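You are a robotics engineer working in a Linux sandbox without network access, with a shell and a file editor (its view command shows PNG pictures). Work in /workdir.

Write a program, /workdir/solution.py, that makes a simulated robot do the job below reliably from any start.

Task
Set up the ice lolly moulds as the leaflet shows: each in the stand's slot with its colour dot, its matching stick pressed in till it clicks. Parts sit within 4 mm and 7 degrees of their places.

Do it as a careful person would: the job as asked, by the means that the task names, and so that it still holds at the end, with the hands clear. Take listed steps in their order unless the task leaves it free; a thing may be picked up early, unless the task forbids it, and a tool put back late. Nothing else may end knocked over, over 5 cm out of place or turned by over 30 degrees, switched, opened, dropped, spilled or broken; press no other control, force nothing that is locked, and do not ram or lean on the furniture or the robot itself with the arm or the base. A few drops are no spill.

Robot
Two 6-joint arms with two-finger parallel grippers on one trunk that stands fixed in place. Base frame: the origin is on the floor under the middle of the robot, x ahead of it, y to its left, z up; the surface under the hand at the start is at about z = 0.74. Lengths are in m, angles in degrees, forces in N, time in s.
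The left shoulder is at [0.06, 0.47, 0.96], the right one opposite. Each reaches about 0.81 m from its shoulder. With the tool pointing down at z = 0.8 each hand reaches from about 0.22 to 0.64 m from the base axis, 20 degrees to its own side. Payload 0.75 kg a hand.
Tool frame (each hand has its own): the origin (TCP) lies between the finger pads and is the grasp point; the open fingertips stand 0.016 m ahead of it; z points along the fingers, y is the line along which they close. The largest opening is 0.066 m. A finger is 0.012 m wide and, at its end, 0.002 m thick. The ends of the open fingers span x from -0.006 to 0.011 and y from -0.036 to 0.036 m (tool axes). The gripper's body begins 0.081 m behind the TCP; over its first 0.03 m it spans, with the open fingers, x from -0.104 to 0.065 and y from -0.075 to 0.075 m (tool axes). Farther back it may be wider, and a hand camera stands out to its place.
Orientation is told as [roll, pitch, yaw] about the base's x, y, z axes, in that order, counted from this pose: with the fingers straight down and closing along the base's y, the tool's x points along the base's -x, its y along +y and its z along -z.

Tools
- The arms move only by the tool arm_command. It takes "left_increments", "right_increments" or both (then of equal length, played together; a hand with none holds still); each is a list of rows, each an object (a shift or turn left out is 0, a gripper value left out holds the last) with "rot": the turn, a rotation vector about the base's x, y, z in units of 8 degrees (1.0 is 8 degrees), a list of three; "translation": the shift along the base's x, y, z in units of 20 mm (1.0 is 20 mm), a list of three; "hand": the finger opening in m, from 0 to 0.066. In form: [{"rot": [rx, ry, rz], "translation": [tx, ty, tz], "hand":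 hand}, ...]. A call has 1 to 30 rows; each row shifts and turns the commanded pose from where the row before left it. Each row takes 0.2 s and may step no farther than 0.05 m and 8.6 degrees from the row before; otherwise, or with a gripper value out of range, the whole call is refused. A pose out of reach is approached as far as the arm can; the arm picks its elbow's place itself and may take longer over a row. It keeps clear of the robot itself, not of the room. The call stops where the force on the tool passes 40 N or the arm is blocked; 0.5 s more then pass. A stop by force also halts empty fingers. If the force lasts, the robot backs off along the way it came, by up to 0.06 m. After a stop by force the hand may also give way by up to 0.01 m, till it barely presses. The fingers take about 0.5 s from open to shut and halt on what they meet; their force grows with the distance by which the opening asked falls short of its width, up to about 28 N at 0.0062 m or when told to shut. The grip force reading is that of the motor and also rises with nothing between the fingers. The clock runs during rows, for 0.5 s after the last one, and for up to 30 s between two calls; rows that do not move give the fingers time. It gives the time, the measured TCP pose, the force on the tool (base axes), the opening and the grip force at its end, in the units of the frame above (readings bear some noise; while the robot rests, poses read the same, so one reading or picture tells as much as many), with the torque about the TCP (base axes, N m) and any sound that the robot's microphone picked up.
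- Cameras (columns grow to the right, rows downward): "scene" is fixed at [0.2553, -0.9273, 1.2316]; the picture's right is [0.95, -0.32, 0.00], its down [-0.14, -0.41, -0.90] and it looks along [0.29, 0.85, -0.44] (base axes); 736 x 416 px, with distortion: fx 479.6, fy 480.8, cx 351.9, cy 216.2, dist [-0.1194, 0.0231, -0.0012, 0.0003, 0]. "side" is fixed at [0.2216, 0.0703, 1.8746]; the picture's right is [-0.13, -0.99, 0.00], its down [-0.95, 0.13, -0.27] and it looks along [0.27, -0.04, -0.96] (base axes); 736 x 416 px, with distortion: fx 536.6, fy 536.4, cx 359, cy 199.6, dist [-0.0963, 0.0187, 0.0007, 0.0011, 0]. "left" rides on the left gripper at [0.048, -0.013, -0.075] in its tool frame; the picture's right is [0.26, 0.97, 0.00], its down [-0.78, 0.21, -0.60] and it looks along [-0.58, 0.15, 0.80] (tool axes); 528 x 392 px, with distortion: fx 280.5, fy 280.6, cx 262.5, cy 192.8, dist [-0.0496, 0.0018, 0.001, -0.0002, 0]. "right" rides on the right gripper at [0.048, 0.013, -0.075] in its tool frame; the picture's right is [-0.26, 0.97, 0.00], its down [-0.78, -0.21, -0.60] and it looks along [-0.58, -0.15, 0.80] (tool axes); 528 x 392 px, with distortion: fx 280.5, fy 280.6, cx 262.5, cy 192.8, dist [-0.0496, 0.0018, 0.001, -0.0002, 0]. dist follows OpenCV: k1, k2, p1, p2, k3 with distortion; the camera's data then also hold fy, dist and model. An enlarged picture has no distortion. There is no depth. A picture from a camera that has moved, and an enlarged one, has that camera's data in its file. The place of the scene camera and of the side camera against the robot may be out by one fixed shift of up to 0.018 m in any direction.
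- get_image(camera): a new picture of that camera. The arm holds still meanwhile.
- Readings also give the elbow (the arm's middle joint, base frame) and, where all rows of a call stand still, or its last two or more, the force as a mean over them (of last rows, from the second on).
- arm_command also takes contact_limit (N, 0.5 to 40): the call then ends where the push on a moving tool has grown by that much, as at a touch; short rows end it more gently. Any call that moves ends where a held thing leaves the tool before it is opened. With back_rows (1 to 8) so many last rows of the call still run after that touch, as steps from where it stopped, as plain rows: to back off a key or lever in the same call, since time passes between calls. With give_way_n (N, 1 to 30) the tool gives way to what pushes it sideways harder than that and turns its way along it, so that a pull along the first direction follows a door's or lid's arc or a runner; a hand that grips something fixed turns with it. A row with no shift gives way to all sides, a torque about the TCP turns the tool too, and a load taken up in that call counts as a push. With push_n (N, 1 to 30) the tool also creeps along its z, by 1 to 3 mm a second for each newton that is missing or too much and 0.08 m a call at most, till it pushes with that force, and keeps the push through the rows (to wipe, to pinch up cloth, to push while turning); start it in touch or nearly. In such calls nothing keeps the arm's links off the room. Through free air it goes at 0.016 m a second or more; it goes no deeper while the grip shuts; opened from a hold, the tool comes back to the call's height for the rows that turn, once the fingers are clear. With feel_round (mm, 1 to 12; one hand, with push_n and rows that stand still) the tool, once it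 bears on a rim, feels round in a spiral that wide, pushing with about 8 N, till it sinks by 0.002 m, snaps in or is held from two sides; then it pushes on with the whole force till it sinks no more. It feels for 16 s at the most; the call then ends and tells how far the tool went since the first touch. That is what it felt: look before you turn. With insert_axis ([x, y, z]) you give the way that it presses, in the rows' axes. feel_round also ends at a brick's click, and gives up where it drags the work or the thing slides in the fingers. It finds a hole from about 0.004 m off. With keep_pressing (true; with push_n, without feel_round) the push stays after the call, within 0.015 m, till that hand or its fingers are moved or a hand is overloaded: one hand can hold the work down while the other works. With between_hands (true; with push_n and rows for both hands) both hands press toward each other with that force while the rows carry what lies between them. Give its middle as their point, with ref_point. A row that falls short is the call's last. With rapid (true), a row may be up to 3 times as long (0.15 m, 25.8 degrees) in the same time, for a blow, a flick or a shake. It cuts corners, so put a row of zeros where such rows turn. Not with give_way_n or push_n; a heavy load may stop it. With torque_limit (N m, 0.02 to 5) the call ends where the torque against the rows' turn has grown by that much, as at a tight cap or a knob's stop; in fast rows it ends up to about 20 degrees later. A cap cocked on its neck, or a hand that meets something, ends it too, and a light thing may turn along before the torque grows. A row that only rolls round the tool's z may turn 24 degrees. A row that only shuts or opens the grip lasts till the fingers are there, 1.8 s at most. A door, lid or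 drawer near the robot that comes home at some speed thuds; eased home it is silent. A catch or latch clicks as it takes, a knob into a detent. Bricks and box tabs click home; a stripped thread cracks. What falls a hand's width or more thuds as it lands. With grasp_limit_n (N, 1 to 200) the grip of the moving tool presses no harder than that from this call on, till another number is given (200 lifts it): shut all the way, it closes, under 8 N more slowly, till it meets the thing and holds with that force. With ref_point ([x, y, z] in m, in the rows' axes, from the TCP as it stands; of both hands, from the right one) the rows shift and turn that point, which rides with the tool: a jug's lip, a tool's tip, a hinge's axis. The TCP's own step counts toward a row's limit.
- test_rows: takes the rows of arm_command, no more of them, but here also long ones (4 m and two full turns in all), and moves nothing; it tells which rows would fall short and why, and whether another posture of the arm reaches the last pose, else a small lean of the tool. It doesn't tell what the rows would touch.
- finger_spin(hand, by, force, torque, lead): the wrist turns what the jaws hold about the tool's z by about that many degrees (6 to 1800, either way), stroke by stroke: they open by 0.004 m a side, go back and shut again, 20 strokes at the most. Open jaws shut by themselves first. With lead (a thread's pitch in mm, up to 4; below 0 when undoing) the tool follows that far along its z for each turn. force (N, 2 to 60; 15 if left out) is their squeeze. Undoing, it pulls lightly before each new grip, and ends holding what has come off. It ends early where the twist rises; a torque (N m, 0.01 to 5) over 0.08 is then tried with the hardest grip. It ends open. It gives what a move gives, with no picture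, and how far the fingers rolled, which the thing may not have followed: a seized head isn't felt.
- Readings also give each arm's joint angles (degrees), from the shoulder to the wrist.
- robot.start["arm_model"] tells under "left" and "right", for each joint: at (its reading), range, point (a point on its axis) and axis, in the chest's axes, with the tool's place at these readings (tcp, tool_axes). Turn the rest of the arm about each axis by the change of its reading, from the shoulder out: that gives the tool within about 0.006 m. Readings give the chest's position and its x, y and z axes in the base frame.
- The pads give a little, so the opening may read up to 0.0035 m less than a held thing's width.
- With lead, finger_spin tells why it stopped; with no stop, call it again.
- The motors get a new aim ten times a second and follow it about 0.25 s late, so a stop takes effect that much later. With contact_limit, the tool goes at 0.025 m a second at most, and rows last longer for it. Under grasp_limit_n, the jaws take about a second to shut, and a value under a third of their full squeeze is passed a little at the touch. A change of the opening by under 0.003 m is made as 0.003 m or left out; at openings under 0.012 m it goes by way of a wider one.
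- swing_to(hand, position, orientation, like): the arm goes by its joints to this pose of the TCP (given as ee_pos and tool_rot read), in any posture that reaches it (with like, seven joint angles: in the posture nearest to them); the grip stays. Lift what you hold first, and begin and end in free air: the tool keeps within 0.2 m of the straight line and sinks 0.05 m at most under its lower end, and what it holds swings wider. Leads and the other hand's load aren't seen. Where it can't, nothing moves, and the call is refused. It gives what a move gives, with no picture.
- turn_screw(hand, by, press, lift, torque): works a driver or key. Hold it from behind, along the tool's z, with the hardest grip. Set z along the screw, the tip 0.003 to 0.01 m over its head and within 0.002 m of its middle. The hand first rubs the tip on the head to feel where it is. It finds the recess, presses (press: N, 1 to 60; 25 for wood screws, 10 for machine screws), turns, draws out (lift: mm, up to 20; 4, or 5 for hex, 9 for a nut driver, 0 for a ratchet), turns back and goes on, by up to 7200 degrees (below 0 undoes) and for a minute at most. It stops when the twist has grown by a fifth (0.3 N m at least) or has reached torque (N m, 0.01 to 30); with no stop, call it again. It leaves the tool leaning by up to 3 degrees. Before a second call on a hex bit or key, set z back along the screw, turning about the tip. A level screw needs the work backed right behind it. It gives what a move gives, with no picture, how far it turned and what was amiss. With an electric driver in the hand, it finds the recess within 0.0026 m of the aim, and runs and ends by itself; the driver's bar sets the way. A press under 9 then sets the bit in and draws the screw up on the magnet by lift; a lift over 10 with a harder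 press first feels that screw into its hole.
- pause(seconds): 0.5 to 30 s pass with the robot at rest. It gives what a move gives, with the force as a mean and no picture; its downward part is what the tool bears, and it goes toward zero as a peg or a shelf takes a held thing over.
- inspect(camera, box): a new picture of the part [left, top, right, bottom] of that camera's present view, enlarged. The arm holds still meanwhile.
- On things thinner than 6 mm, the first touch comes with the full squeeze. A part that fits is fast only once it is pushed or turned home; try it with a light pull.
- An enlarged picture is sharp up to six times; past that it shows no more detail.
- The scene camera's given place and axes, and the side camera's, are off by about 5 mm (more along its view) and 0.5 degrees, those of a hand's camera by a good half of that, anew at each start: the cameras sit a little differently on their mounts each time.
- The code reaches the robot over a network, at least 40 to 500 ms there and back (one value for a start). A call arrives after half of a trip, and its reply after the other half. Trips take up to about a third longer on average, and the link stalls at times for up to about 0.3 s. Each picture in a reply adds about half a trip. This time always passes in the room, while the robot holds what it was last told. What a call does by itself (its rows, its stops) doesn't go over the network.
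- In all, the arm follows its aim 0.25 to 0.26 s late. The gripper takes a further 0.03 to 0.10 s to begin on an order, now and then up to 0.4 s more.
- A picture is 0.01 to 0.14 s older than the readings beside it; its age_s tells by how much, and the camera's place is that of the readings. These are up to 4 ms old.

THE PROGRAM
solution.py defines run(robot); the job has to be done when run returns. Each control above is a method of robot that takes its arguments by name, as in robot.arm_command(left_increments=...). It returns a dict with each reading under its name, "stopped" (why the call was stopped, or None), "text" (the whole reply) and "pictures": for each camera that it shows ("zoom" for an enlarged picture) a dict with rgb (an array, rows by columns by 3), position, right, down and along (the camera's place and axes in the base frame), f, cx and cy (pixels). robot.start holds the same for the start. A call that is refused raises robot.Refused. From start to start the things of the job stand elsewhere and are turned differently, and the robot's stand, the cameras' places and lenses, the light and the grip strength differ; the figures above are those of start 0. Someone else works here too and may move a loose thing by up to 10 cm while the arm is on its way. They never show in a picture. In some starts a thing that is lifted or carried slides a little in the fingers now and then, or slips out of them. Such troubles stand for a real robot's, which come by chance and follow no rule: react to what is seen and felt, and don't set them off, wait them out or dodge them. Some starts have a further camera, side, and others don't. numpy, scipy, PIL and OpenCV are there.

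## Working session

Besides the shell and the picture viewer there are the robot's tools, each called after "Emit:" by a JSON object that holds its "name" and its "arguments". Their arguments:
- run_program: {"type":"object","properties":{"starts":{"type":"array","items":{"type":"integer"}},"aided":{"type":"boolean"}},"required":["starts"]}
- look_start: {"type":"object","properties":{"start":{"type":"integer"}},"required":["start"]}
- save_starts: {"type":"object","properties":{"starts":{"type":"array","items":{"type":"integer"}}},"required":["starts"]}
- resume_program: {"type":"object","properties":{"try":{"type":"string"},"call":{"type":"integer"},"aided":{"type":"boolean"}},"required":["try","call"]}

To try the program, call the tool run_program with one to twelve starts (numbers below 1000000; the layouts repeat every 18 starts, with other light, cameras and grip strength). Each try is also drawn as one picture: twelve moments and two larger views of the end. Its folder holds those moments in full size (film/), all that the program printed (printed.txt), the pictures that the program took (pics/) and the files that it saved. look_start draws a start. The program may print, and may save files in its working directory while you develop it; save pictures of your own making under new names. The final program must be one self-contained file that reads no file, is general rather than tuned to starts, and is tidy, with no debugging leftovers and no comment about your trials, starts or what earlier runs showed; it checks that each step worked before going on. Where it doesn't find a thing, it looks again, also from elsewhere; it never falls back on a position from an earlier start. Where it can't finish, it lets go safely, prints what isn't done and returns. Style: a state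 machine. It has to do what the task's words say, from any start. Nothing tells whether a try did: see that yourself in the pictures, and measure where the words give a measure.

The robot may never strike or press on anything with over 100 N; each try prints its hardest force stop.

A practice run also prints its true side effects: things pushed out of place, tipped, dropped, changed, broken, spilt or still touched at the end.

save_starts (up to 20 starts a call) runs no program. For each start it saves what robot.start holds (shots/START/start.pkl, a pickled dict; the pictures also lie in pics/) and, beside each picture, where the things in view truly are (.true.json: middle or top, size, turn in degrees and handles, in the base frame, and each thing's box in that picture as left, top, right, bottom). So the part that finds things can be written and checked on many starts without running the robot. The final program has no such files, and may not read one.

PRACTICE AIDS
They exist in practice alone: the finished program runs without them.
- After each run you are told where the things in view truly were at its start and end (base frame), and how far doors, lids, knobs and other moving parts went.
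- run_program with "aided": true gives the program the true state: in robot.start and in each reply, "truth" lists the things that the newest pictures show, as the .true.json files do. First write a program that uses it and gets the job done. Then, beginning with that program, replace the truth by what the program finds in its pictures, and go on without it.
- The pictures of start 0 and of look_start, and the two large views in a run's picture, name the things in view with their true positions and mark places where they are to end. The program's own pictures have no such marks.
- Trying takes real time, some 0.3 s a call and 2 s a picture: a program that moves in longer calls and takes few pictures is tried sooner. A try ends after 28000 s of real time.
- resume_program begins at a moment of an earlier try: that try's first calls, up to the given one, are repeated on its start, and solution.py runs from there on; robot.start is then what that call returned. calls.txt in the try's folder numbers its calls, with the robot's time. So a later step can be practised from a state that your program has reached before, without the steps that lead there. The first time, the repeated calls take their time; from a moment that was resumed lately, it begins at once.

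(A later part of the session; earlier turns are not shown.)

```bash
cd /workdir && cat parts/50_arm.py parts/60_world.py
```

```text
# ---------------------------------------------------------------- calibrated arms

class Setback(Exception):
    """A step did not work; the state machine tries it anew."""


class Stopped(Setback):
    """A move ended early: on a touch, or because the held part left the fingers."""


class Arm:
    """One arm. Poses given and returned are true ones; joint angles are those that the motors read."""

    ERROR_SPREAD = np.array([1.5, 1, 1, 2.5, 2, 3, 4, 4, 3, 0.4, 0.4, 0.7, 0.7, 0.7, 0.3, 0.3, 0.3])

    def __init__(self, robot, hand):
        self.robot, self.hand = robot, hand
        self.given_mount = inverse(read_pose(robot.start, hand)) @ camera_pose(robot.start["pictures"][hand])
        self.mount, self.mount_shifts = self.given_mount, []
        self.errors = np.zeros(len(self.ERROR_SPREAD))
        self.gains = np.ones(3)
        self.command = self.held = self.in_hand = None
        self.heard_click = False
        self.eye = Shot(robot.start["pictures"][hand])
        self.take(robot.start)

    def take(self, reply):
        self.reply = reply
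        self.q = joints_near(self.hand, read_pose(reply, self.hand), read_joints(reply, self.hand))
        if np.isnan(self.q).any():
            self.q = read_joints(reply, self.hand)
        self.opening = reply[self.hand + "_opening"]
        self.heard_click |= any(sound in str(reply.get("heard")) for sound in ("snap", "click"))

    def footing(self, errors):
        base = pose(p=shoulder(self.hand))
        return nudged(base, np.r_[errors[6:11], 0]) @ inverse(base)

    def pose_at(self, q, errors=None):
        errors = self.errors if errors is None else errors
        return self.footing(errors) @ tool_pose(self.hand, q + errors[:6])

    def joints(self, T):
        return joints_for(self.hand, inverse(self.footing(self.errors)) @ T) - self.errors[:6]

    def camera_at(self, q, errors=None):
        errors = self.errors if errors is None else errors
        return self.pose_at(q, errors) @ nudged(np.eye(4), errors[11:]) @ self.mount

    @property
    def T(self):
        return self.pose_at(self.q)

    def look(self, picture=None):
        """A picture from the hand's camera; with empty, wide open fingers it also refines the camera's mount."""
        picture = picture or self.robot.get_image(camera=self.hand)["pictures"][self.hand]
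        shot = Shot(picture, self.gains)
        q = joints_near(self.hand, shot.T @ inverse(self.given_mount), self.q)
        self.q = self.q if np.isnan(q).any() else q
        if len(self.mount_shifts) < 5 and self.opening > WIDE_OPEN - 0.001:
            shot.T = self.given_mount
            fit = finger_fit(shot, WIDE_OPEN)
            if fit.support > 80:
                self.mount_shifts.append(difference(fit.T, np.eye(4)))
                self.mount = inverse(nudged(np.eye(4), np.median(self.mount_shifts, 0))) @ self.given_mount
        shot.T, shot.arm, shot.q = self.camera_at(self.q), self, self.q
        shot.screens = [faces(apply(self.T, finger)) for finger in fingers(self.opening)]
        shot.alike = grown(shot.silhouette(fingers(self.opening), self.T), 2) & (shot.value < 0.5)
        shot.blind |= shot.alike & (shot.saturation < 0.4)
        return shot

    def sees(self, q, points, opening):
        """For each posture, which of the points the camera has in view past the fingers and their load."""
        eye = self.eye
        eye.T = inverse(self.T) @ self.camera_at(self.q)
        cover = eye.silhouette(fingers(opening))
        if self.held:
            cover |= eye.silhouette(SOLIDS[self.held.kind], self.in_hand)
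        points = apply(inverse(self.pose_at(q)), points)
        hidden = sample(grown(cover, 8).astype(np.float32), eye.project(points)) > 0.5
        return eye.shows(points, 12) & ~hidden

    def balance(self, shots):
        self.gains = white_balance(shots)
        for shot in shots:
            blind = shot.blind
            shot.develop(self.gains)
            shot.blind |= blind

    def fix_command(self):
        """Make the commanded pose a known one, without moving."""
        q = self.q + friction_band(self.hand, self.q)[0]
        T = tool_pose(self.hand, q)
        angles = Rotation.from_matrix(T[:3, :3] @ POINTING_DOWN).as_euler("xyz", degrees=True)
        self.take(self.robot.swing_to(hand=self.hand, position=T[:3, 3].tolist(), orientation=angles.tolist(),
                                      like=np.insert(q, 2, 0).tolist()))
        self.command = T

    def rows_to(self, q):
        """Rows that take the commanded pose to these commanded joint angles."""
        target = tool_pose(self.hand, q)
        step, self.command = difference(target, self.command), target
        count = int(max(np.linalg.norm(step[:3]) / 48, np.linalg.norm(step[3:]) / 8.4)) + 1
        return [{"translation": (step[:3] / count / 20).tolist(), "rot": (step[3:] / count / 8).tolist()}] * count

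    def play(self, rows, **options):
        for first in range(0, len(rows), 30):
            self.take(self.robot.arm_command(**{self.hand + "_increments": rows[first:first + 30]}, **options))
            if self.reply["stopped"] or "out of reach" in self.reply["text"]:
                self.command = None
                raise Stopped(self.reply["stopped"] or "a pose was out of reach")

    def follow(self, legs, opening=None, **options):
        """Go through stacks of joint angles, each joint commanded ahead by what its friction holds it back."""
        if self.command is None:
            self.fix_command()
        rows, last = [], self.q
        for leg in legs:
            way = np.clip(np.diff(np.vstack([last, leg]), axis=0) * len(leg) / 0.12, -1, 1)
            middle, half = friction_band(self.hand, leg)
            rows += [row for q in leg + middle + half * way for row in self.rows_to(q)] + [{}]
            last = leg[-1]
        if opening is not None:
            rows[0] = dict(rows[0], hand=float(opening))
        self.play(rows + [{}], **options)

    def line(self, A, B, step=10):
        """Joint angles along the straight way between two poses, step mm apart."""
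        distance, angle = apart(A, B)
        count = int(max(distance / step, angle / 5)) + 1
        return self.joints(np.array([between(A, B, (k + 1) / count) for k in range(count)]))

    def glide(self, *poses, step=10, **options):
        legs = [self.line(A, B, step) for A, B in zip((self.T,) + poses, poses)]
        if any(np.isnan(leg).any() for leg in legs):
            raise Stopped("out of reach")
        self.follow(legs, **options)

    def trim(self, q, share):
        """The arm was sent to q through free air: allow from now on for that share of what it has missed by."""
        miss = difference(tool_pose(self.hand, self.q), tool_pose(self.hand, q))
        self.command = nudged(self.command, share * np.clip(miss, [-3] * 3 + [-1] * 3, [3] * 3 + [1] * 3))

    def settle(self, T, within=0.8):
        for _ in range(3):
            if apart(self.T, T)[0] > within:
                self.trim(self.joints(T), 0.7)
                self.glide(T)

    def grip(self, opening, force=200):
        self.play([{"hand": float(min(opening, WIDE_OPEN))}, {}], grasp_limit_n=force)

    def press(self, T, force):
        """Command the arm beyond the pose T by what its soft joints need to press down there with that force."""
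        q = self.joints(T)
        self.follow([(q + JOINT_GIVE * joint_load(self.hand, q, [(force, 5, T[:3, 3])]))[None]])

    def relax(self):
        """Take the command back to where the arm is, so that it stops pushing."""
        if self.command is None:
            self.fix_command()
        else:
            self.play(self.rows_to(self.q + friction_band(self.hand, self.q)[0]) + [{}])

    def hold(self, part, T):
        """Note that the fingers have shut on a part that was at pose T; they turn its nearest face flat."""
        in_hand, hinge = inverse(self.T) @ T, pose(p=PINCH)
        face = max((sign * in_hand[:3, axis] for axis in (0, 1) for sign in (1, -1)), key=lambda normal: normal[1])
        turn = unit(np.cross(face, [0, 1, 0])) * np.arccos(min(face[1], 1)) / DEG
        self.held, self.in_hand = part, nudged(hinge, np.r_[0, 0, 0, turn]) @ inverse(hinge) @ in_hand
        self.in_hand[1, 3] = 0


def calibrate(arms, shots, order, stand):
    """Find the arms' errors and the stand's pose together, from the shots that show the stand. Gives that pose."""
    arms, size, slack = list(arms), len(Arm.ERROR_SPREAD), np.diag([0.5] * 3 + [0.2] * 3) ** 2

    def view_in(shot, prior, wide):
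        fit = stand_fit(shot, order, stand, prior, wide)
        information = fit.information @ np.linalg.inv(np.eye(6) + slack @ fit.information)
        values, vectors = np.linalg.eigh((information + information.T) / 2)
        return shot.q, inverse(shot.T) @ fit.T, (vectors * np.sqrt(np.abs(values))).T * (fit.support >= 70)

    def stand_at(x):
        return pose(about(2, x[-1]), (*x[-3:-1] * MM, STAND_TOP))

    def misfit(x, views):
        terms, wanted = [x[:2 * size] / np.tile(Arm.ERROR_SPREAD, 2)], stand_at(x)
        for arm, errors, (q, seen, weights) in zip(arms, x[:2 * size].reshape(2, -1), views):
            found = arm.camera_at(q, errors) @ seen
            turn = Rotation.from_matrix(found[:, :3, :3] @ wanted[:3, :3].T).as_rotvec()
            error = (weights @ np.c_[(found[:, :3, 3] - wanted[:3, 3]) / MM, turn / DEG][..., None])[..., 0]
            terms.append((error / (1 + np.square(error).sum(1, keepdims=True) / 12) ** 0.25).ravel())
        return np.concatenate(terms)

    for prior, wide in ((belief([25] * 3, [3] * 3), True), (belief([4] * 3, [1] * 3), False)):
        views = [[view_in(shot, prior, wide) for shot in shots
                  if shot.arm is arm and shot.shows(apply(stand, DOTS)).sum() >= 2] for arm in arms]
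        if not all(views):
            raise Setback("one hand has not seen the stand")
        start = np.concatenate([arm.errors for arm in arms] + [stand[:2, 3] / MM, [heading(stand[:, 0])]])
        x = least_squares(misfit, start, max_nfev=25, args=([list(map(np.array, zip(*own))) for own in views],)).x
        stand = stand_at(x)
        for arm, errors in zip(arms, x[:2 * size].reshape(2, -1)):
            arm.errors = errors
        for shot in shots:
            shot.T = shot.arm.camera_at(shot.q)
    return stand


# ---------------------------------------------------------------- what stands where, and what touches what

def shut_hand(hand):
    """The shut gripper as balls (x, y, z, radius) in the tool frame, padded more the farther they are from the tips."""
    sections, balls = np.array(FINGER_SECTIONS)[::-1], []
    for z in (14.5, 8, 0, -9, -19, -29, -40, -50, -61):
        x_from, x_to, inner, outer = (np.interp(z, sections[:, 0], column) for column in sections.T[1:])
        radius = (outer - inner) / 2
        balls += [(x, side * (inner + radius), z, radius) for side in (1, -1)
                  for x in np.linspace(x_from + 0.8 * radius, x_to - 0.8 * radius, 3)]
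    balls += [(x, y, -85, 14) for x in (-9, 9) for y in np.linspace(-64, 64, 7)]
    camera = -13 * SIDE[hand]
    balls += [(56, camera, -79, 17), (38, camera, -92, 14), (22, 0, -100, 16), (-5, 0, -110, 32), (-42, 0, -112, 28),
              (-86, -11, -115, 22), (-86, 11, -115, 22), (-72, 0, -125, 26), (0, 0, -150, 34), (0, 0, -200, 36)]
    balls = np.array(balls) * MM
    balls[:, 3] += 0.03 * np.linalg.norm(balls[:, :3] - PINCH, axis=1)
    return balls


SHUT_HANDS = {hand: shut_hand(hand) for hand in HANDS}
IN_FINGER = SHUT_HANDS["left"][:, 2] > -0.07


def hand_balls(hand, opening):
    balls = SHUT_HANDS[hand]
    return balls + np.multiply.outer(opening, np.outer(np.sign(balls[:, 1]) * IN_FINGER, [0, 0.5, 0, 0]))


def part_balls(kind):
    if kind == "mould":
        balls = [(0, y, z, 13.5 + z / 19) for y in (-8, 8) for z in (-27, -9, 9, 27)]
    else:
        balls = [(0, y, z, 4.5) for y in (-6.5, 6.5) for z in (16, 25, 34, 42)]
        balls += [(0, y, z, 2.5) for y in (-3, 3) for z in (-12, -20, -28, -36, -44)]
        balls += [(*point[:2] / MM, 6, 2.5) for point in ring(15.5, 23.5, 0, 16)] + [(0, y, 2, 5) for y in (-13, 13)]
    return np.array(balls) * MM


def placed(T, balls):
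    centres = apply(T, balls[..., :3])
    return np.concatenate([centres, np.broadcast_to(balls[..., 3:], centres.shape[:-1] + (1,))], -1)


def box(T, centre, half):
    """A box in the frame T, sizes in mm."""
    return T @ pose(p=np.array(centre) * MM), np.array(half) * MM


BENCH_TOP = box(np.eye(4), (0, 0, 700), (200, 800, 100))
BENCH = BENCH_TOP[0], BENCH_TOP[1] + 0.045


def part_boxes(kind, T):
    if kind == "mould":
        return [box(T, (0, 0, 18), (15, 23, 19.5)), box(T, (0, 0, -19), (13, 21, 18.5))]
    return [box(T, (0, 0, 27), (4.5, 11, 20)), box(T, (0, 0, 7), (17.5, 25.5, 2)),
            box(T, (0, 0, 1.5), (12, 20, 3.5)), box(T, (0, 0, -24), (2, 5.3, 23))]


def clearance(balls, boxes, floor=TABLE, enough=0.03):
    """Least gap between each set of balls and the boxes or the floor, looked at up to enough."""
    flat = balls.reshape(-1, 4)
    gaps = np.minimum(flat[:, 2] - flat[:, 3] - floor, enough)
    low, high = (flat[:, :3] - flat[:, 3:] - enough).T.copy(), (flat[:, :3] + flat[:, 3:] + enough).T.copy()
    for T, half in boxes:
        spread = np.abs(T[:3, :3]) @ half
        near = np.flatnonzero(low[2] < T[2, 3] + spread[2])
        for axis in (1, 0):
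            near = near[(low[axis, near] < T[axis, 3] + spread[axis]) & (high[axis, near] > T[axis, 3] - spread[axis])]
        out = np.abs((flat[near, :3] - T[:3, 3]) @ T[:3, :3]) - half
        distance = np.linalg.norm(np.maximum(out, 0), axis=1) + np.minimum(out.max(1), 0)
        gaps[near] = np.minimum(gaps[near], distance - flat[near, 3])
    return gaps.reshape(balls.shape[:-1]).min(-1)


def blocked(eyes, points, boxes):
    """[eye, point]: whether one of the boxes is in between. What is right round the point does not count."""
    hit = np.zeros((len(eyes), len(points)), bool)
    for T, half in boxes:
        start, end = apply(inverse(T), eyes)[:, None], apply(inverse(T), points)
        shares = [(sign * half - start) / (end - start + 1e-12) for sign in (1, -1)]
        hit |= np.maximum(np.minimum(*shares).max(-1), 0) < np.minimum(np.maximum(*shares).min(-1), 0.96)
    return hit


def gap_between(A, B):
    """Least gap between two sets of balls (or stacks of them)."""
    distance = np.linalg.norm(A[..., :, None, :3] - B[..., None, :, :3], axis=-1)
    return (distance - A[..., :, None, 3] - B[..., None, :, 3]).min((-1, -2))


def link_balls(arm, q):
    elbow, wrist = links(arm.hand, q + arm.errors[:6])[:2]
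    share = np.linspace(0.1, 1, 6)[:, None]
    centres = wrist[..., None, :] * (1 - share) + elbow[..., None, :] * share
    return np.concatenate([centres, np.full(centres.shape[:-1] + (1,), 0.04)], -1)


def arm_balls(arm, q, opening=None):
    """Gripper, forearm and whatever the gripper holds, at joint angles q."""
    balls = hand_balls(arm.hand, arm.opening if opening is None else opening)
    if arm.held:
        balls = np.vstack([balls, placed(arm.in_hand, part_balls(arm.held.kind))])
    return np.concatenate([placed(arm.pose_at(q), balls), link_balls(arm, q)], -2)


def lowest(kind, T):
    return apply(T, np.vstack(SOLIDS[kind]))[..., 2].min(-1)


def resting(kind, R, place, floor=TABLE):
    """The pose of a part that is turned by R and rests on the floor."""
    T = pose(R, np.asarray(place) * [1, 1, 0])
    return shifted(T, (floor - lowest(kind, T))[..., None] * UP)


@dataclass(eq=False)
class Part:
    kind: str
    colour: str
    T: np.ndarray = None
    last_place: np.ndarray = None
    studied: bool = False
    seated: bool = False
    clicked: bool = False
    setbacks: int = 0
    stops: int = 0

    def __str__(self):
        return f"{self.colour} {self.kind}"

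    def lose(self, near):
        self.T, self.last_place, self.seated = None, near[:3, 3], False


@dataclass
class World:
    parts: dict = field(default_factory=lambda: {(kind, colour): Part(kind, colour) for kind in SOLIDS for colour in HUES})
    order: list = field(default_factory=list)
    stand: np.ndarray = None
    drainer: np.ndarray = None
    leaflet: np.ndarray = None
    heaps: list = field(default_factory=list)

    def goal(self, part):
        slot = self.stand @ pose(p=(SLOT_PLACES[self.order.index(part.colour)], 0, 0))
        return slot @ STICK_IN_MOULD if part.kind == "stick" else slot

    def partner(self, part):
        return self.parts["stick" if part.kind == "mould" else "mould", part.colour]

    def steps(self):
        """The leaflet's steps: three moulds, the other three, then their sticks in the same way."""
        return [[self.parts[kind, colour] for colour in half] for kind in SOLIDS
                for half in (self.order[:3], self.order[3:])]

    def loose(self):
        return [part for part in self.parts.values() if part.T is not None and not part.seated]

    def move_stand(self, T):
        for part in self.parts.values():
            if part.seated:
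                part.T = T @ inverse(self.stand) @ part.T
        self.stand = T

    def stand_box(self):
        return box(self.stand, (0, 0, -22), STAND_SIZE / 2 / MM)

    def drainer_boxes(self):
        if self.drainer is None:
            return []
        return [box(self.drainer, (0, 0, -2), (80, 100, 2)), box(self.drainer, (0, 98, -31), (80, 2, 31)),
                box(self.drainer, (0, -98, -31), (80, 2, 31)), box(self.drainer, (0, 0, -62), (108, 108, 4))]

    def fixtures(self):
        boxes = [box(pose(p=shoulder(hand)), (0, 0, -100), (90, 90, 160)) for hand in HANDS]
        boxes += [BENCH] + self.drainer_boxes() + self.heaps
        if self.stand is not None:
            boxes.append(self.stand_box())
        if self.leaflet is not None:
            boxes.append(box(self.leaflet @ pose(about(1, 27)), (40, 0, 150), (44, 215, 155)))
        return boxes

    def boxes(self, *without):
        return self.fixtures() + [piece for part in self.parts.values() if part.T is not None and part not in without
                                  for piece in part_boxes(part.kind, part.T)]
```

```bash
cd /workdir && cat parts/65_finding.py parts/75_travel.py
```

```text
# ---------------------------------------------------------------- finding things

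CELL = 0.002
GRID = np.stack(np.meshgrid(np.arange(0.16, 0.90, CELL), np.arange(-0.72, 0.76, CELL), indexing="ij"), -1)
DRAINER_TOP = TABLE + 0.062
DRAINER_HOLES = np.array([(x, y) for x in (-0.0475, 0.0475) for y in (-0.072, 0, 0.072)])


def overhead(shot, image, height):
    """The image as seen on the level grid at that height, and where it can be trusted."""
    points = np.dstack([GRID, np.full(GRID.shape[:2], height)])
    pixels, steep = shot.project(points), unit(shot.T[:3, 3] - points)[..., 2] > 0.55
    return sample(image.astype(np.float32), pixels), shot.shows(points) & steep & (
        sample(grown(shot.blind, 2).astype(np.float32), pixels) < 0.5)


def pooled(layers):
    """Mean of (values, trusted) layers; 0 where none is trusted."""
    return sum(values * trusted for values, trusted in layers) / np.maximum(sum(trusted for _, trusted in layers), 1)


def best_placing(score, points, weights, yaws, allowed):
    """The level pose at which the weighted points collect the most from the score grid: (sum, place, yaw)."""
    score, best = score.astype(np.float32), (-np.inf, None, None)
    size = int(np.linalg.norm(points, axis=1).max() / CELL) + 2
    for yaw in yaws:
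        kernel = np.zeros((2 * size + 1,) * 2, np.float32)
        cells = np.round(points @ about(2, yaw)[:2, :2].T / CELL).astype(int) + size
        np.add.at(kernel, tuple(cells.T), weights)
        sums = np.where(allowed, cv2.filter2D(score, -1, kernel, borderType=cv2.BORDER_CONSTANT), -np.inf)
        cell = np.unravel_index(sums.argmax(), sums.shape)
        best = max(best, (sums[cell], GRID[cell], yaw), key=lambda found: found[0])
    return best


def find_drainer(shots):
    """Pose of the drainer's top from its six holes."""
    radius = np.linalg.norm(np.mgrid[-7:8, -7:8], axis=0) * CELL
    hole, around = [(mask / mask.sum()).astype(np.float32) for mask in (radius < 0.0058, np.abs(radius - 0.011) < 0.0022)]
    layers = []
    for shot in shots:
        light, trusted = overhead(shot, np.log(shot.rgb.mean(2) + 0.03), DRAINER_TOP)
        grey = overhead(shot, shot.saturation < shot.wood_saturation - 0.17, DRAINER_TOP)[0] * trusted
        level = cv2.filter2D(light, -1, around)
        rough = np.sqrt(np.maximum(cv2.filter2D(light ** 2, -1, around) - level ** 2, 0))
        contrast = level - cv2.filter2D(light, -1, hole)
        plain = cv2.filter2D(grey, -1, around)
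        layers.append((np.clip(contrast - 3 * rough, 0, 1) ** 0.5 * (plain > 0.85), plain > 0.85))
    score, everywhere = pooled(layers), np.ones(GRID.shape[:2], bool)
    _, _, yaw = best_placing(cv2.dilate(score, np.ones((2, 2))), DRAINER_HOLES, 1, range(-90, 90, 3), everywhere)
    total, place, yaw = best_placing(score, DRAINER_HOLES, 1, np.arange(yaw - 3, yaw + 3.1, 0.5), everywhere)
    return pose(about(2, yaw), (*place, DRAINER_TOP)) if total > 1.2 else None


def find_leaflet(shots, stand):
    """Pose of the middle of the leaflet's foot: the long edge behind the stand where wood gives way to paper."""
    paper = pooled([overhead(shot, 1 - 2 * ramp(shot.saturation, shot.wood_saturation - 0.14, 0.1), TABLE)
                    for shot in shots])
    points = np.stack(np.meshgrid(np.arange(-0.012, 0.013, 0.004), np.arange(-0.24, 0.241, 0.004)), -1).reshape(-1, 2)
    points = points[np.abs(points[:, 0]) > 0.001]
    weights = np.where((points[:, 0] > 0) & (np.abs(points[:, 1]) < 0.21), 1, -1) / len(points)
    behind = (GRID[..., 0] > stand[0, 3] + 0.09) & (np.abs(GRID[..., 1] - stand[1, 3]) < 0.25)
    total, place, yaw = best_placing(paper, points, weights, np.arange(-15, 16, 1.5), behind)
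    return pose(about(2, yaw), (*place, TABLE)) if total > 0.4 else None


def find_heaps(shots):
    """Boxes round big coloured things such as folded clothes."""
    def vivid(shot):
        return (shot.saturation > shot.wood_saturation + 0.17) | (
            (np.abs(wrapped(shot.hue - 30)) > 30) & (shot.saturation > 0.35))

    mask = pooled([overhead(shot, vivid(shot), TABLE + 0.04) for shot in shots]) > 0.5
    mask = ~grown(~grown(mask, 2), 20)
    heaps = []
    for contour in cv2.findContours(grown(mask, 18).astype(np.uint8), cv2.RETR_EXTERNAL, cv2.CHAIN_APPROX_NONE)[0]:
        centre, size, yaw = cv2.minAreaRect((GRID[contour[:, 0, 1], contour[:, 0, 0]] / MM).astype(np.float32))
        heaps.append(box(pose(about(2, yaw), (*np.array(centre) * MM, TABLE)), (0, 0, 21), (*np.array(size) / 2 + 4, 21)))
    return heaps


def box_corners(T, half):
    return apply(T, np.array(list(itertools.product((-1, 1), repeat=3))) * half)


def cover_for(shot, world, colour):
    """Where a part of that colour could lie hidden: behind fingers, other parts, the stand or the drainer."""
    tops = world.drainer_boxes()[:3] + [box(world.stand, (0, 0, -2), (164, 42, 2))]
    return hiding(shot, colour) | shot.silhouette([box_corners(*top) for top in tops])


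def rest_prior(kind, T, loose=1):
    """How far a part at rest may be from this pose."""
    if kind == "mould":
        return belief((25, 25, 5), (1.5 * loose, 1.5 * loose, 25))
    return belief((25, 25, 6), (6 * loose, 8 * loose, 25), about(2, heading(T[:, 2])))


USUAL_TURNS = [(kind, about(2, yaw) @ R) for kind in RESTS for R in RESTS[kind].values()
               for yaw in range(0, 180 if abs(R[2, 2]) > 0.99 else 360, 15)]
ODD_TURNS = [(kind, about(2, yaw) @ about(1, tilt) @ about(2, roll)) for kind in RESTS for yaw in range(0, 360, 20)
             for tilt in (20, 45, 65, 90, 115, 140) for roll in range(0, 180, 45)]


def patches_of(shots, world, colour, each=3):
    """Patches of that colour that could be a loose part, the plainest few for each place: (shot, pixel)."""
    found = []
    for shot in shots:
        mask = grown(shot.own(colour) > 0.5, 1)
        if world.leaflet is not None:
            page = box(world.leaflet @ pose(about(1, 27)), (0, 0, 150), (0, 210, 130))
            mask &= ~shot.silhouette([box_corners(*page)])
        for heap in world.heaps:
            cloth = shot.silhouette([box_corners(*heap)])
            mask &= ~cloth | (2 * mask[cloth].sum() < cloth.sum())
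        count, _, stats, centres = cv2.connectedComponentsWithStats(mask.astype(np.uint8))
        for pixels, centre in zip(stats[1:, 4], centres[1:]):
            place = shot.on_level(centre, TABLE + 0.025)
            area = pixels * (shot.local(place)[2] / shot.focal[0] / MM) ** 2
            if 200 < area < 40000 and pixels > 60 and 0.1 < place[0] < 0.88 and abs(place[1]) < 0.75:
                found.append((pixels * in_sight(shot, place + circle(0.04)).mean() ** 6, place, shot, centre))
    chosen = []
    for patch in sorted(found, key=lambda patch: -patch[0]):
        if sum(np.linalg.norm(patch[1] - other[1]) < 0.04 for other in chosen) < each:
            chosen.append(patch)
    return [patch[2:] for patch in chosen]


def floors_at(shot, pixel, world):
    """Heights of the surfaces on which a part seen at that pixel could lie."""
    floors = [TABLE + 0.003]
    moulds = [part_boxes("mould", part.T)[0] for part in world.parts.values() if part.seated and part.kind == "mould"]
    for T, half in world.drainer_boxes()[:1] + world.heaps + [world.stand_box(), BENCH_TOP] + moulds:
        top = T[2, 3] + half[2]
        if (np.abs(apply(inverse(T), shot.on_level(pixel[None], top + 0.02)))[0, :2] < half[:2] + 0.01).all():
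            floors.append(top)
    return np.unique(np.round(floors, 3))


def guesses_at(shot, pixel, proof, floor, turns, count):
    """For each kind, the poses on that floor whose outlines best fit the colour round the pixel: (kind, pose)."""
    per_metre = shot.focal[0] / shot.local(shot.on_level(pixel, floor + 0.025))[2]
    zoom, half, slack = min(1.0, 400 / per_metre), 30, 18
    warp = np.array([[zoom, 0, half + slack - zoom * pixel[0]], [0, zoom, half + slack - zoom * pixel[1]]])
    window = cv2.warpAffine(cv2.GaussianBlur(proof, (0, 0), 0.4 / zoom), warp, (2 * (half + slack) + 1,) * 2,
                            borderValue=-0.05)
    found = []
    for kind, R in turns:
        height = floor + (0.002 if kind == "stick" and R[2, 2] > 0.99 else -lowest(kind, pose(R)))
        T = pose(R, shot.on_level(pixel, height))
        shape = draw(np.zeros((2 * half + 1,) * 2, np.uint8),
                     [(shot.project(apply(T, solid)) - pixel) * zoom + half for solid in SOLIDS[kind]])
        _, total, _, at = cv2.minMaxLoc(cv2.matchTemplate(window, shape.astype(np.float32), cv2.TM_CCORR))
        found.append((total, kind, pose(R, shot.on_level(pixel + (np.array(at) - slack) / zoom, height))))
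    found.sort(key=lambda guess: -guess[0])
    return [(kind, T) for kind in RESTS
            for T in unlike([T for total, sort, T in found if sort == kind and total > 0][:12 * count], 99, 30)[:count]]


def like(T, reference):
    """T, or T after a half turn about its own axis, whichever is nearer to the reference."""
    return min(T @ HALF_TURN, key=lambda option: apart(option, reference)[1])


def mismatch(T, reference):
    return apart(like(T, reference), reference)


def unlike(poses, distance, angle):
    """The poses without those that are within this distance (mm) and angle (degrees) of an earlier one."""
    kept = []
    for T in poses:
        if all(np.greater(mismatch(T, other), (distance, angle)).any() for other in kept):
            kept.append(T)
    return kept


@dataclass
class Sighting:
    kind: str
    T: np.ndarray
    gain: float = 0.0
    quality: float = 0.0


def weigh(views, colour, guess, loose):
    """Fit a resting part in every view (shot, cover) of it; pool the poses and see how much colour is explained."""
    slack, prior = np.diag([2.0] * 3 + [1.0] * 3) ** 2, rest_prior(guess.kind, guess.T, loose)
    information, pull, gain, quality = prior, np.zeros(6), 0.0, 0.0
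    for shot, cover in views:
        fit = part_fit(shot, guess.kind, colour, guess.T, belief([4] * 3, [5] * 3) + prior, (6, 4, 3, 2), cover)
        gain += fit.gain
        if fit.score > 0.6:
            weight = fit.information @ np.linalg.inv(np.eye(6) + slack @ fit.information)
            information, pull = information + weight, pull + weight @ difference(fit.T, guess.T)
            quality = max(quality, fit.score * min(fit.length / 120, 1))
    return Sighting(guess.kind, nudged(guess.T, np.linalg.solve(information, pull)), gain / max(len(views), 1), quality)


def sightings(shots, world, colour, thorough=False):
    """The poses in which parts of that colour may be lying, judged by all the shots, the likeliest first."""
    covers = {shot: cover_for(shot, world, colour) for shot in shots}
    turns, count, loose = (USUAL_TURNS + ODD_TURNS, 6, 3) if thorough else (USUAL_TURNS, 3, 1)
    guesses = []
    for shot, pixel in patches_of(shots, world, colour):
        proof = evidence(shot, colour, covers[shot])
        for floor in floors_at(shot, pixel, world):
            for kind, T in guesses_at(shot, pixel, proof, floor, turns, count):
                fit = part_fit(shot, kind, colour, T, rest_prior(kind, T, loose), (8, 5, 3, 2), covers[shot])
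                if fit.score > 0.55 and all(kind != other.kind or np.greater(mismatch(fit.T, other.T), (8, 15)).any()
                                            for other in guesses):
                    guesses.append(Sighting(kind, fit.T))

    def views_of(T):
        showing = [shot for shot in shots if shot.shows(T[:3, 3], 0)]
        return [(shot, covers[shot]) for shot in sorted(showing, key=lambda s: apart(s.T, T)[0])[:5]]

    for keep in (None, 8):
        guesses = sorted((weigh(views_of(guess.T), colour, guess, loose) for guess in guesses[:keep]),
                         key=lambda guess: -guess.gain * guess.quality)
        best = [guess for k, guess in enumerate(guesses) if guess.gain > 0 and guess.quality > 0.4 and sum(
            other.kind == guess.kind and apart(other.T, guess.T)[0] < 40 for other in guesses[:k]) < 2]
        guesses = best
    return guesses


def find_pair(shots, world, colour):
    """The mould and the stick of that colour that together explain the most: {kind: pose}."""
    found = [guess for guess in sightings(shots, world, colour) if guess.quality > 0.65]
    pairs = [pair for pair in itertools.combinations(found, 2)
             if pair[0].kind != pair[1].kind and apart(pair[0].T, pair[1].T)[0] > 30]
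    best = max(pairs, key=lambda pair: sum(guess.gain * guess.quality for guess in pair), default=found[:1])
    return {guess.kind: guess.T for guess in best}


def stand_from(row, order):
    """The pose of the stand from a row of its dots."""
    places, dots = np.array([place for _, place in row]), DOTS[[order.index(colour) for colour, _ in row]]
    R = about(2, heading(places[-1] - places[0]))
    return pose(R, places.mean(0) - R @ dots.mean(0))


# ---------------------------------------------------------------- getting about

def home_of(arm):
    return arm.joints(pose(aim(-20 * SIDE[arm.hand], 20), (0.33, 0.40 * SIDE[arm.hand], 1.05)))


def joint_leg(arm, start, end):
    """Joint angles on the straight way between two postures, about one row apart."""
    tools = arm.pose_at(np.linspace(start, end, 9))
    steps = np.array([apart(A, B) for A, B in zip(tools, tools[1:])]).max(0) * 8
    count = int(max(steps[0] / (30 if arm.held else 40), steps[1] / 7.5, np.abs(end - start).max() / 9)) + 1
    return np.linspace(start, end, count + 1)[1:]


def sight_line(arm, R):
    """The direction in which the hand's camera sees past its fingertips when the tool is turned by R."""
    return R @ arm.mount[:3, :3] @ unit(np.array([0, -0.4, 1]))


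class Navigator:
    """Finds and follows ways through free air."""

    def __init__(self, world, arms):
        self.world, self.arms = world, arms

    def gaps(self, arm, q, opening=None):
        """Gap between the arm at joint angles q and everything else, the other arm included."""
        balls, other = arm_balls(arm, q, opening), self.arms[OTHER[arm.hand]]
        gaps = clearance(balls, self.world.boxes(arm.held, other.held), TABLE, 0.04)
        near = np.linalg.norm(arm.pose_at(q)[..., :3, 3] - other.T[:3, 3], axis=-1) < 0.55
        if near.any():
            gaps[near] = np.minimum(gaps[near], gap_between(balls[near][..., ::2, :], arm_balls(other, other.q)[::2]))
        return gaps

    def exits(self, arm, q):
        """Postures through which the arm might leave this one."""
        T = arm.pose_at(q)
        inward = unit((shoulder(arm.hand) - T[:3, 3]) * [1, 1, 0])
        poses = [shifted(T, 0.05 * UP), shifted(backed(T, 0.06), 0.02 * UP), shifted(T, 0.12 * UP + 0.02 * inward),
                 shifted(backed(T, 0.07), 0.09 * UP), shifted(T, 0.2 * UP + 0.08 * inward)]
        options = arm.joints(np.array(poses))
        return [q] + [option for option in options if np.isfinite(strain(option)) and np.abs(option - q).max() < 70]

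    def route(self, arm, goal, opening):
        """Legs that keep clear of what is known, and high over the table where they are far from both ends."""
        def room_at(q):
            return np.array([self.gaps(arm, q, opening), clearance(arm_balls(arm, q, opening), [], TABLE, 1) / 3])

        ends = np.array([arm.q, goal])
        room_at_ends, places, spare = room_at(ends), arm.pose_at(ends)[:, :3, 3], {}

        def room(start, end):
            key = (start.tobytes(), end.tobytes())
            if key not in spare:
                q = np.linspace(start, end, 2 * len(joint_leg(arm, start, end)) + 3)
                away = np.linalg.norm(arm.pose_at(q)[:, None, :3, 3] - places, axis=-1)
                wanted = np.minimum((room_at_ends[:, None] - 0.003 + 0.12 * away).min(-1), 0.025)
                spare[key] = (room_at(q) - wanted).min()
            return spare[key]

        ways = [[arm.q, out, *via, into, goal] for via in ([], [home_of(arm)])
                for out in self.exits(arm, arm.q) for into in self.exits(arm, goal)]
        ways = [[(a, b) for a, b in zip(way, way[1:]) if a is not b] for way in ways]
        ways.sort(key=lambda way: sum(np.abs(b - a).max() + 5 for a, b in way))
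        for tolerance in (0, 0.005, 0.012):
            for way in ways:
                if all(room(a, b) > -tolerance for a, b in way):
                    return [joint_leg(arm, a, b) for a, b in way]
        raise Setback(f"the {arm.hand} arm finds no free way")

    def travel(self, arm, goal, opening=None):
        """Go to a posture or a tool pose."""
        goal = arm.joints(goal) if goal.ndim == 2 else goal
        if np.isnan(goal).any():
            raise Setback(f"the {arm.hand} arm cannot reach there")
        arm.follow(self.route(arm, goal, opening), opening)
        arm.trim(goal, 0.4)

    def make_room_for(self, arm):
        self.park(self.arms[OTHER[arm.hand]])

    def park(self, arm):
        if np.abs(arm.q - home_of(arm)).max() > 6:
            self.travel(arm, home_of(arm))

    def vantage(self, arm, T, points, opening, part):
        """A free posture near the tool pose T from which the camera looks down on the most of the points."""
        across = np.arange(-0.06, 0.061, 0.02)
        offsets = np.array(list(itertools.product(across, across, (0, 0.025, 0.05))))
        turns = np.array([(0, 0), (0, 20), (0, -20), (0, 40), (0, -40), (20, 0), (-20, 0)])
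        tools = T @ pose(about(0, turns[:, 0]) @ about(1, turns[:, 1]))
        q = arm.joints(shifted(tools[:, None], offsets))
        costs = 0.05 * strain(q) + 2.5 * np.linalg.norm(offsets, axis=1) + 0.005 * np.abs(turns).sum(1)[:, None]
        q, costs = q[np.isfinite(costs)], costs[np.isfinite(costs)]
        if not len(q):
            raise Setback(f"the {arm.hand} arm cannot reach there")
        eyes = arm.camera_at(q)[:, :3, 3]
        clear = arm.sees(q, points, opening) & ~blocked(eyes, points, self.world.boxes(part, arm.held))
        merit = (clear * ramp(unit(eyes[:, None] - points)[..., 2], 0.35, 0.7)).mean(1) - costs
        return q[np.argmax(merit + 100 * np.minimum(self.gaps(arm, q, opening), 0.012))]

    def viewpoints(self, arm, target):
        """Free postures from which the hand's camera has the target above its fingertips: postures, eyes, costs."""
        toward, distances = heading(target - shoulder(arm.hand)), np.array([0.19, 0.24, 0.30])
        R = np.array([aim(toward + swing, lean, roll) for swing in range(-75, 76, 25) for lean in range(0, 71, 14)
                      for roll in range(-135, 136, 45)])
        eyes = target - distances[:, None, None] * sight_line(arm, R)
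        q = arm.joints(pose(R, eyes - R @ arm.mount[:3, 3])).reshape(-1, 6)
        costs = strain(q) + np.abs(q - arm.q).max(-1) / 150 + 0.4 * np.repeat(np.arange(len(distances)), len(R))
        able = np.isfinite(costs)
        q, eyes, costs = q[able], eyes.reshape(-1, 3)[able], costs[able]
        costs += 4 * blocked(eyes, target + circle(0.015, 4), self.world.fixtures()).mean(1)
        free = (self.gaps(arm, q, WIDE_OPEN) > 0.03) & (arm.pose_at(q)[:, 2, 3] > TABLE + 0.07)
        return q[free], eyes[free], costs[free]
```

```bash
cd /workdir && cat parts/70_planner.py
```

```text
# ---------------------------------------------------------------- grasps and plans

STANDOFF = 0.05
MOVE_COST = 8.0
HOPELESS = 6 * MOVE_COST
PLAY = 0.014
SEAT_PLAY = 0.008
# Height above its place at which a part is just clear of what it goes into.
ENTRY = {"mould": 0.047, "stick": 0.060}
# Name, height along the part, how far the pinch may lie off that height, width, thickness (mm) and cost.
FEATURES = {"mould": (("top", 23, 7, 46, 30.5, 0), ("middle", 0, 12, 44, 28, 0.5)),
            "stick": (("handle", 27, 8, 22, 10, 0), ("blade", -29, 11, 10.5, 3, 0), ("flange", 7, 0, 51.6, 35.6, 2))}


@dataclass
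class Grasp:
    """Where the tool is in the part's frame and what it pinches; one grasp or a stack of them."""
    T: np.ndarray
    feature: np.ndarray
    width: np.ndarray
    cost: np.ndarray

    def __getitem__(self, which):
        return Grasp(self.T[which], self.feature[which], self.width[which], self.cost[which])

    def opening(self, play=PLAY):
        return np.minimum(self.width + play, WIDE_OPEN)

    def fits(self, kind, gap):
        return clearance(placed(self.T, hand_balls("left", self.opening(0.008))), part_boxes(kind, np.eye(4)), -1) > gap


def grasp_grid(kind, slides, azimuths, skews, leans):
    """Pinches of each feature, slid along it, turned about it, skewed against it and leaning from its axis."""
    feature, slide, azimuth, skew, lean, roll = np.meshgrid(range(len(FEATURES[kind])), slides, azimuths, skews, leans,
                                                            (0, 180), indexing="ij")
    name, height, slack, long, short, cost = (np.array(column)[feature] for column in zip(*FEATURES[kind]))
    R = about(2, azimuth) @ about(0, skew) @ aim(0, lean, roll)
    across = np.abs(R[..., 1])
    width = ((short * across[..., 0]) ** 1.25 + (long * across[..., 1]) ** 1.25) ** 0.8 + 12 * across[..., 2]
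    cost = cost + np.abs(slide) + np.abs(wrapped(4 * azimuth)) / 50 + np.abs(skew) / 5
    grasps = Grasp(pose(R, ((height + slide * slack) * MM)[..., None] * UP - R @ PINCH), name, width * MM, cost)
    return grasps[(width < 57) & ((slack > 0) | (slide == 0))]


def grasp_of(arm):
    """The grasp in which the arm holds its part, as a stack of one."""
    T = inverse(arm.in_hand)
    pinched = apply(T, PINCH[None])[0, 2] / MM
    feature = min(FEATURES[arm.held.kind], key=lambda feature: abs(pinched - feature[1]) - feature[2])[0]
    return Grasp(T[None], np.array([feature]), np.array([arm.opening + 0.001]), np.zeros(1))


@dataclass
class Reach:
    """A tool pose at which an arm takes a part, and the direction from which it comes there."""
    cost: float
    arm: Arm
    grasp: Grasp
    T: np.ndarray
    away: np.ndarray
    opening: float

    def off(self, distance=STANDOFF):
        return shifted(self.T, distance * self.away)


@dataclass
class Outlook:
    """Costs still to come for a part: per hand and square grasp while it is held, and per stop on the table."""
    holding: dict
    stops: np.ndarray
    lying: np.ndarray


def backed(T, distance=STANDOFF):
    return shifted(T, -distance * T[..., :3, 2])


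def lean_of(T):
    return np.arccos(np.clip(-T[..., 2, 2], -1, 1)) / DEG


def strain(q):
    """Cost of a posture: it grows near the ends of the joints' travel and is infinite beyond them."""
    low, high = np.array([-100, -60, 20, -155, 8, -171]), np.array([130, 66, 150, 155, 121, 171])
    room = np.minimum(q - low, high - q) / [20, 8, 16, 40, 16, 18]
    cost = 3 * np.square(np.maximum(1 - room, 0)).sum(-1) + 0.4 * np.square(q[..., 5] / 180)
    return np.where((room > 0).all(-1), cost, np.inf)


def crowding(gap, least=0.001):
    return np.where(gap > least, 6 * np.square(np.maximum(1 - gap / 0.010, 0)), np.inf)


def hold_costs(arm, tools, openings, boxes, floor=TABLE, least=0.001, away=None, lift=0.03):
    """Cost of having the open fingers at each tool pose and of coming and going there."""
    shape, tools = tools.shape[:-2], tools.reshape(-1, 4, 4)
    openings = np.broadcast_to(openings, shape).ravel()
    away = -tools[:, :3, 2] if away is None else np.broadcast_to(away, (len(tools), 3))
    costs = np.where(lean_of(tools) < 76, np.square(lean_of(tools) / 60), np.inf)
    for shift in (0 * away, STANDOFF * away, 0 * away + lift * UP):
        able = np.isfinite(costs)
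        costs[able] += strain(arm.joints(shifted(tools[able], shift[able]))) / 2
    gaps = np.full(len(costs), np.inf)
    for distance in (0, 0.02, STANDOFF):
        able = np.isfinite(costs) & (gaps > least)
        there = placed(shifted(tools[able], distance * away[able]), hand_balls(arm.hand, openings[able]))
        gaps[able] = np.minimum(gaps[able], clearance(there, boxes, floor - 0.004, 0.01))
    return (costs + crowding(gaps, least)).reshape(shape)


def tools_for(poses, grasps):
    """Tool poses [pose, half turn of the part, grasp]."""
    return poses[:, None, None] @ HALF_TURN[:, None] @ grasps.T


def best_of(costs):
    return np.unravel_index(np.argmin(costs), costs.shape)


class Planner:
    """Chooses grasps, and the stops on the table or in the air that lead from them to a part's place."""

    def __init__(self, world, arms):
        self.world, self.arms = world, arms
        self.square, self.skewed, self.nearest = {}, {}, {}
        for kind in SOLIDS:
            square = grasp_grid(kind, [0], (0, 90), [0], range(0, 171, 10))
            square = square[square.fits(kind, 0.0025)]
            skewed = grasp_grid(kind, (0, -1, 1), np.arange(0, 180, 7.5), range(-30, 31, 10), range(0, 171, 5))
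            turns = (HALF_TURN[:, None] @ square.T)[..., :3, :3].reshape(2, -1, 9).astype(np.float32)
            likeness = (turns @ skewed.T[:, :3, :3].reshape(-1, 9).T.astype(np.float32)).max(0)
            self.nearest[kind] = np.where(square.feature[:, None] == skewed.feature, likeness, -9).argmax(0)
            self.square[kind], self.skewed[kind] = square, skewed
        sticks = self.square["stick"]
        self.takes = sticks[(sticks.feature == "handle") & (lean_of(sticks.T) < 46)]
        turns = about(2, np.arange(0, 360, 30))[:, None, None] @ about(1, np.arange(15, 180, 25))[:, None] @ about(
            2, np.arange(0, 180, 30))
        places = np.array(list(itertools.product((0.31, 0.37), (-0.08, 0, 0.08), (0.87, 0.93))))
        self.meetings = pose(turns.reshape(-1, 1, 3, 3), places).reshape(-1, 4, 4)
        self.taking = {hand: self.air_costs(arm, self.takes) for hand, arm in arms.items()}
        self.passing = {hand: np.array([self.pass_costs(arm, sticks[[k]]).min((0, 1, 2))
                                        for k in np.flatnonzero(sticks.feature == "blade")])
                        for hand, arm in arms.items()}

    def air_costs(self, arm, grasps):
        """Costs [meeting, half turn, grasp] of holding a stick at the meeting poses."""
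        tools = tools_for(self.meetings, grasps)
        costs = np.where(lean_of(tools) < 100, 10 * (tools[..., 2, 3] - 0.83), np.inf)
        for way in (tools, backed(tools, 0.08)):
            able = np.isfinite(costs)
            costs[able] += strain(arm.joints(way[able])) / 2
            able = np.isfinite(costs)
            body = placed(way[able], SHUT_HANDS[arm.hand][~IN_FINGER])
            costs[able] += crowding(clearance(body, [BENCH], TABLE + 0.02) / 2)
        return costs

    def pass_costs(self, giver, grasp):
        """Costs [meeting, giver's half turn, taker's half turn, take] of handing a stick to the other arm."""
        taker = OTHER[giver.hand]
        giving = placed(HALF_TURN[:, None] @ grasp.T, hand_balls(giver.hand, grasp.opening()))
        near = crowding(gap_between(giving, placed(self.takes.T, hand_balls(taker, self.takes.opening()))) / 2.5)
        return self.air_costs(giver, grasp)[..., None] + self.taking[taker][:, None] + near[[[0, 1], [1, 0]]]

    def lay_costs(self, arm, part, poses, grasps, play=PLAY, lift=0.03):
        """Costs [pose, half turn, grasp] of taking or leaving the part at these poses."""
        return hold_costs(arm, tools_for(poses, grasps), grasps.opening(play), self.world.boxes(part),
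                          lift=lift) + grasps.cost / 2

    def seat_costs(self, arm, part, grasps):
        """Costs [half turn, grasp] of putting the part in its place."""
        costs = self.lay_costs(arm, part, self.world.goal(part)[None], grasps, SEAT_PLAY, ENTRY[part.kind])[0]
        if part.kind == "stick":
            leans = lean_of(grasps.T)
            costs += np.where((grasps.feature == "handle") & (leans < 59), np.square(leans / 25), np.inf)
        return costs

    def onward_costs(self, giver, part):
        """For each take, the cost of seating a stick that the other arm has taken from this one."""
        return self.seat_costs(self.arms[OTHER[giver.hand]], part, self.takes).min(0)

    def finish_costs(self, arm, part):
        """For each square grasp, the cost of finishing the part without setting it down."""
        grasps = self.square[part.kind]
        costs = self.seat_costs(arm, part, grasps).min(0)
        if part.kind == "stick":
            costs[grasps.feature == "blade"] = (self.passing[arm.hand] + self.onward_costs(arm, part)).min(1)
        return costs

    def stops(self, part):
        """Poses at which the part could be set down on the free table in front."""
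        places = np.array(list(itertools.product((0.27, 0.32, 0.37), np.linspace(-0.28, 0.28, 9), [0])))
        turns = [about(2, np.arange(0, 360, 30)) @ RESTS[part.kind]["flat"]]
        if part.kind == "mould":
            turns.append(about(2, np.arange(0, 180, 15)))
        poses = resting(part.kind, np.vstack(turns)[:, None], places).reshape(-1, 4, 4)
        return poses[clearance(placed(poses, part_balls(part.kind)), self.world.boxes(part), 0) > 0.02]

    def outlook(self, part, due=True):
        """What lies ahead for a part; one that is not due yet has to be set down first."""
        stops = self.stops(part)
        finish = {hand: self.finish_costs(arm, part) for hand, arm in self.arms.items()}
        there = {hand: self.lay_costs(arm, part, stops, self.square[part.kind]).min(1)
                 for hand, arm in self.arms.items()}
        holding = finish
        for _ in range(4):
            lying = MOVE_COST + np.minimum(*[(there[hand] + holding[hand]).min(1) for hand in HANDS])
            laying = {hand: (there[hand] + lying[:, None]).min(0, initial=np.inf) for hand in HANDS}
            holding = {hand: np.minimum(finish[hand], laying[hand]) for hand in HANDS}
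        return Outlook(holding if due else laying, stops, lying)

    def pick(self, part, outlook, boxes, hands=HANDS):
        """The best way to pick the part up, or None. Grasps are looked at in the order of their promise."""
        grasps, floor, best = self.skewed[part.kind], min(lowest(part.kind, part.T), TABLE + 0.008), None
        for arm in map(self.arms.get, hands):
            promise = grasps.cost + np.minimum(outlook.holding[arm.hand], HOPELESS)[self.nearest[part.kind]]
            for batch in np.array_split(np.argsort(promise), len(promise) // 1500):
                if best and promise[batch[0]] >= best.cost:
                    break
                some = grasps[batch]
                tools = tools_for(part.T[None], some)[0]
                for away, play, surcharge in ((None, PLAY, 0), (UP, PLAY, 1), (None, 0.008, 2)):
                    costs = hold_costs(arm, tools, some.opening(play), boxes, floor, -0.006, away)
                    able = np.isfinite(costs).any(0)
                    costs[:, able] += np.where(some[able].fits(part.kind, 0.0005), 0, np.inf)
                    costs += promise[batch] + surcharge
                    turn, k = best_of(costs)
                    if costs[turn, k] < (best.cost if best else np.inf):
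                        T = tools[turn, k]
                        best = Reach(costs[turn, k], arm, some[k], T, -T[:3, 2] if away is None else away,
                                     some[k].opening(play))
        return best

    def hemmed_in(self):
        """Loose sticks that will be much harder to get at once the stand is filled."""
        world, found = self.world, []
        for part in world.loose():
            if part.kind == "stick" and clearance(placed(part.T, part_balls("stick")), [world.stand_box()], 0, 1) < 0.13:
                filled = [piece for other in world.parts.values() if other is not part
                          for piece in part_boxes(other.kind, world.goal(other))]
                outlook = self.outlook(part)
                now, later = (self.pick(part, outlook, world.boxes(part) + more) for more in ([], filled))
                if now and (not later or later.cost > now.cost + MOVE_COST):
                    found.append(part)
        return found

    def meeting(self, giver):
        """The best free handover of the stick in the giver's hand: cost, giver's pose, take in the stick's frame."""
        part, grasp, taker = giver.held, grasp_of(giver), self.arms[OTHER[giver.hand]]
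        costs, boxes = self.pass_costs(giver, grasp) + self.onward_costs(giver, part), self.world.boxes(part)
        for index in np.argsort(costs, None)[:min(300, np.isfinite(costs).sum())]:
            meeting, given, taken, take = np.unravel_index(index, costs.shape)
            stick, take = self.meetings[meeting] @ HALF_TURN[given], HALF_TURN[given ^ taken] @ self.takes.T[take]
            giving = arm_balls(giver, giver.joints(stick @ grasp.T[0]))
            taking = arm_balls(taker, taker.joints(np.array([stick @ take, backed(stick @ take, 0.08)])), 0.03)
            if min(clearance(giving, boxes), clearance(taking, boxes).min(), gap_between(giving, taking[1])) > 0.015:
                return costs.flat[index], stick @ grasp.T[0], take
        return np.inf, None, None

    def way_out(self, arm):
        """Tool poses that bring the part just gripped clear of its surroundings."""
        T, part = arm.T, arm.held
        if (T @ arm.in_hand)[2, 2] > 0.9:
            ways = [[0.06 * UP + inward * unit((shoulder(arm.hand) - T[:3, 3]) * [1, 1, 0])] for inward in (0, 0.012)]
        else:
            ways = [[0.05 * UP], [-0.05 * T[:3, 2] + 0.01 * UP]]
            ways += [[out + rise * UP, out + 0.05 * UP] for radius in (0.015, 0.03, 0.06, 0.09)
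                     for out in circle(radius) for rise in (0.002, radius / 3)]

        def trouble(way):
            marks = np.vstack([np.zeros(3), way])
            steps = np.vstack([np.linspace(a, b, 9)[1:] for a, b in zip(marks, marks[1:])])
            q = arm.joints(shifted(T, steps))
            if not np.isfinite(strain(q[-1])) or np.isnan(q).any():
                return np.inf
            rubbing = np.maximum(0.004 - clearance(arm_balls(arm, q), self.world.boxes(part), 0, 0.004), 0)
            lengths = np.linalg.norm(np.diff(np.vstack([marks[0], steps]), axis=0), axis=1)
            return lengths @ (1 + np.square(rubbing / 0.002)) + 10 * rubbing[-1]

        return [shifted(T, step) for step in min(ways, key=trouble)]
```

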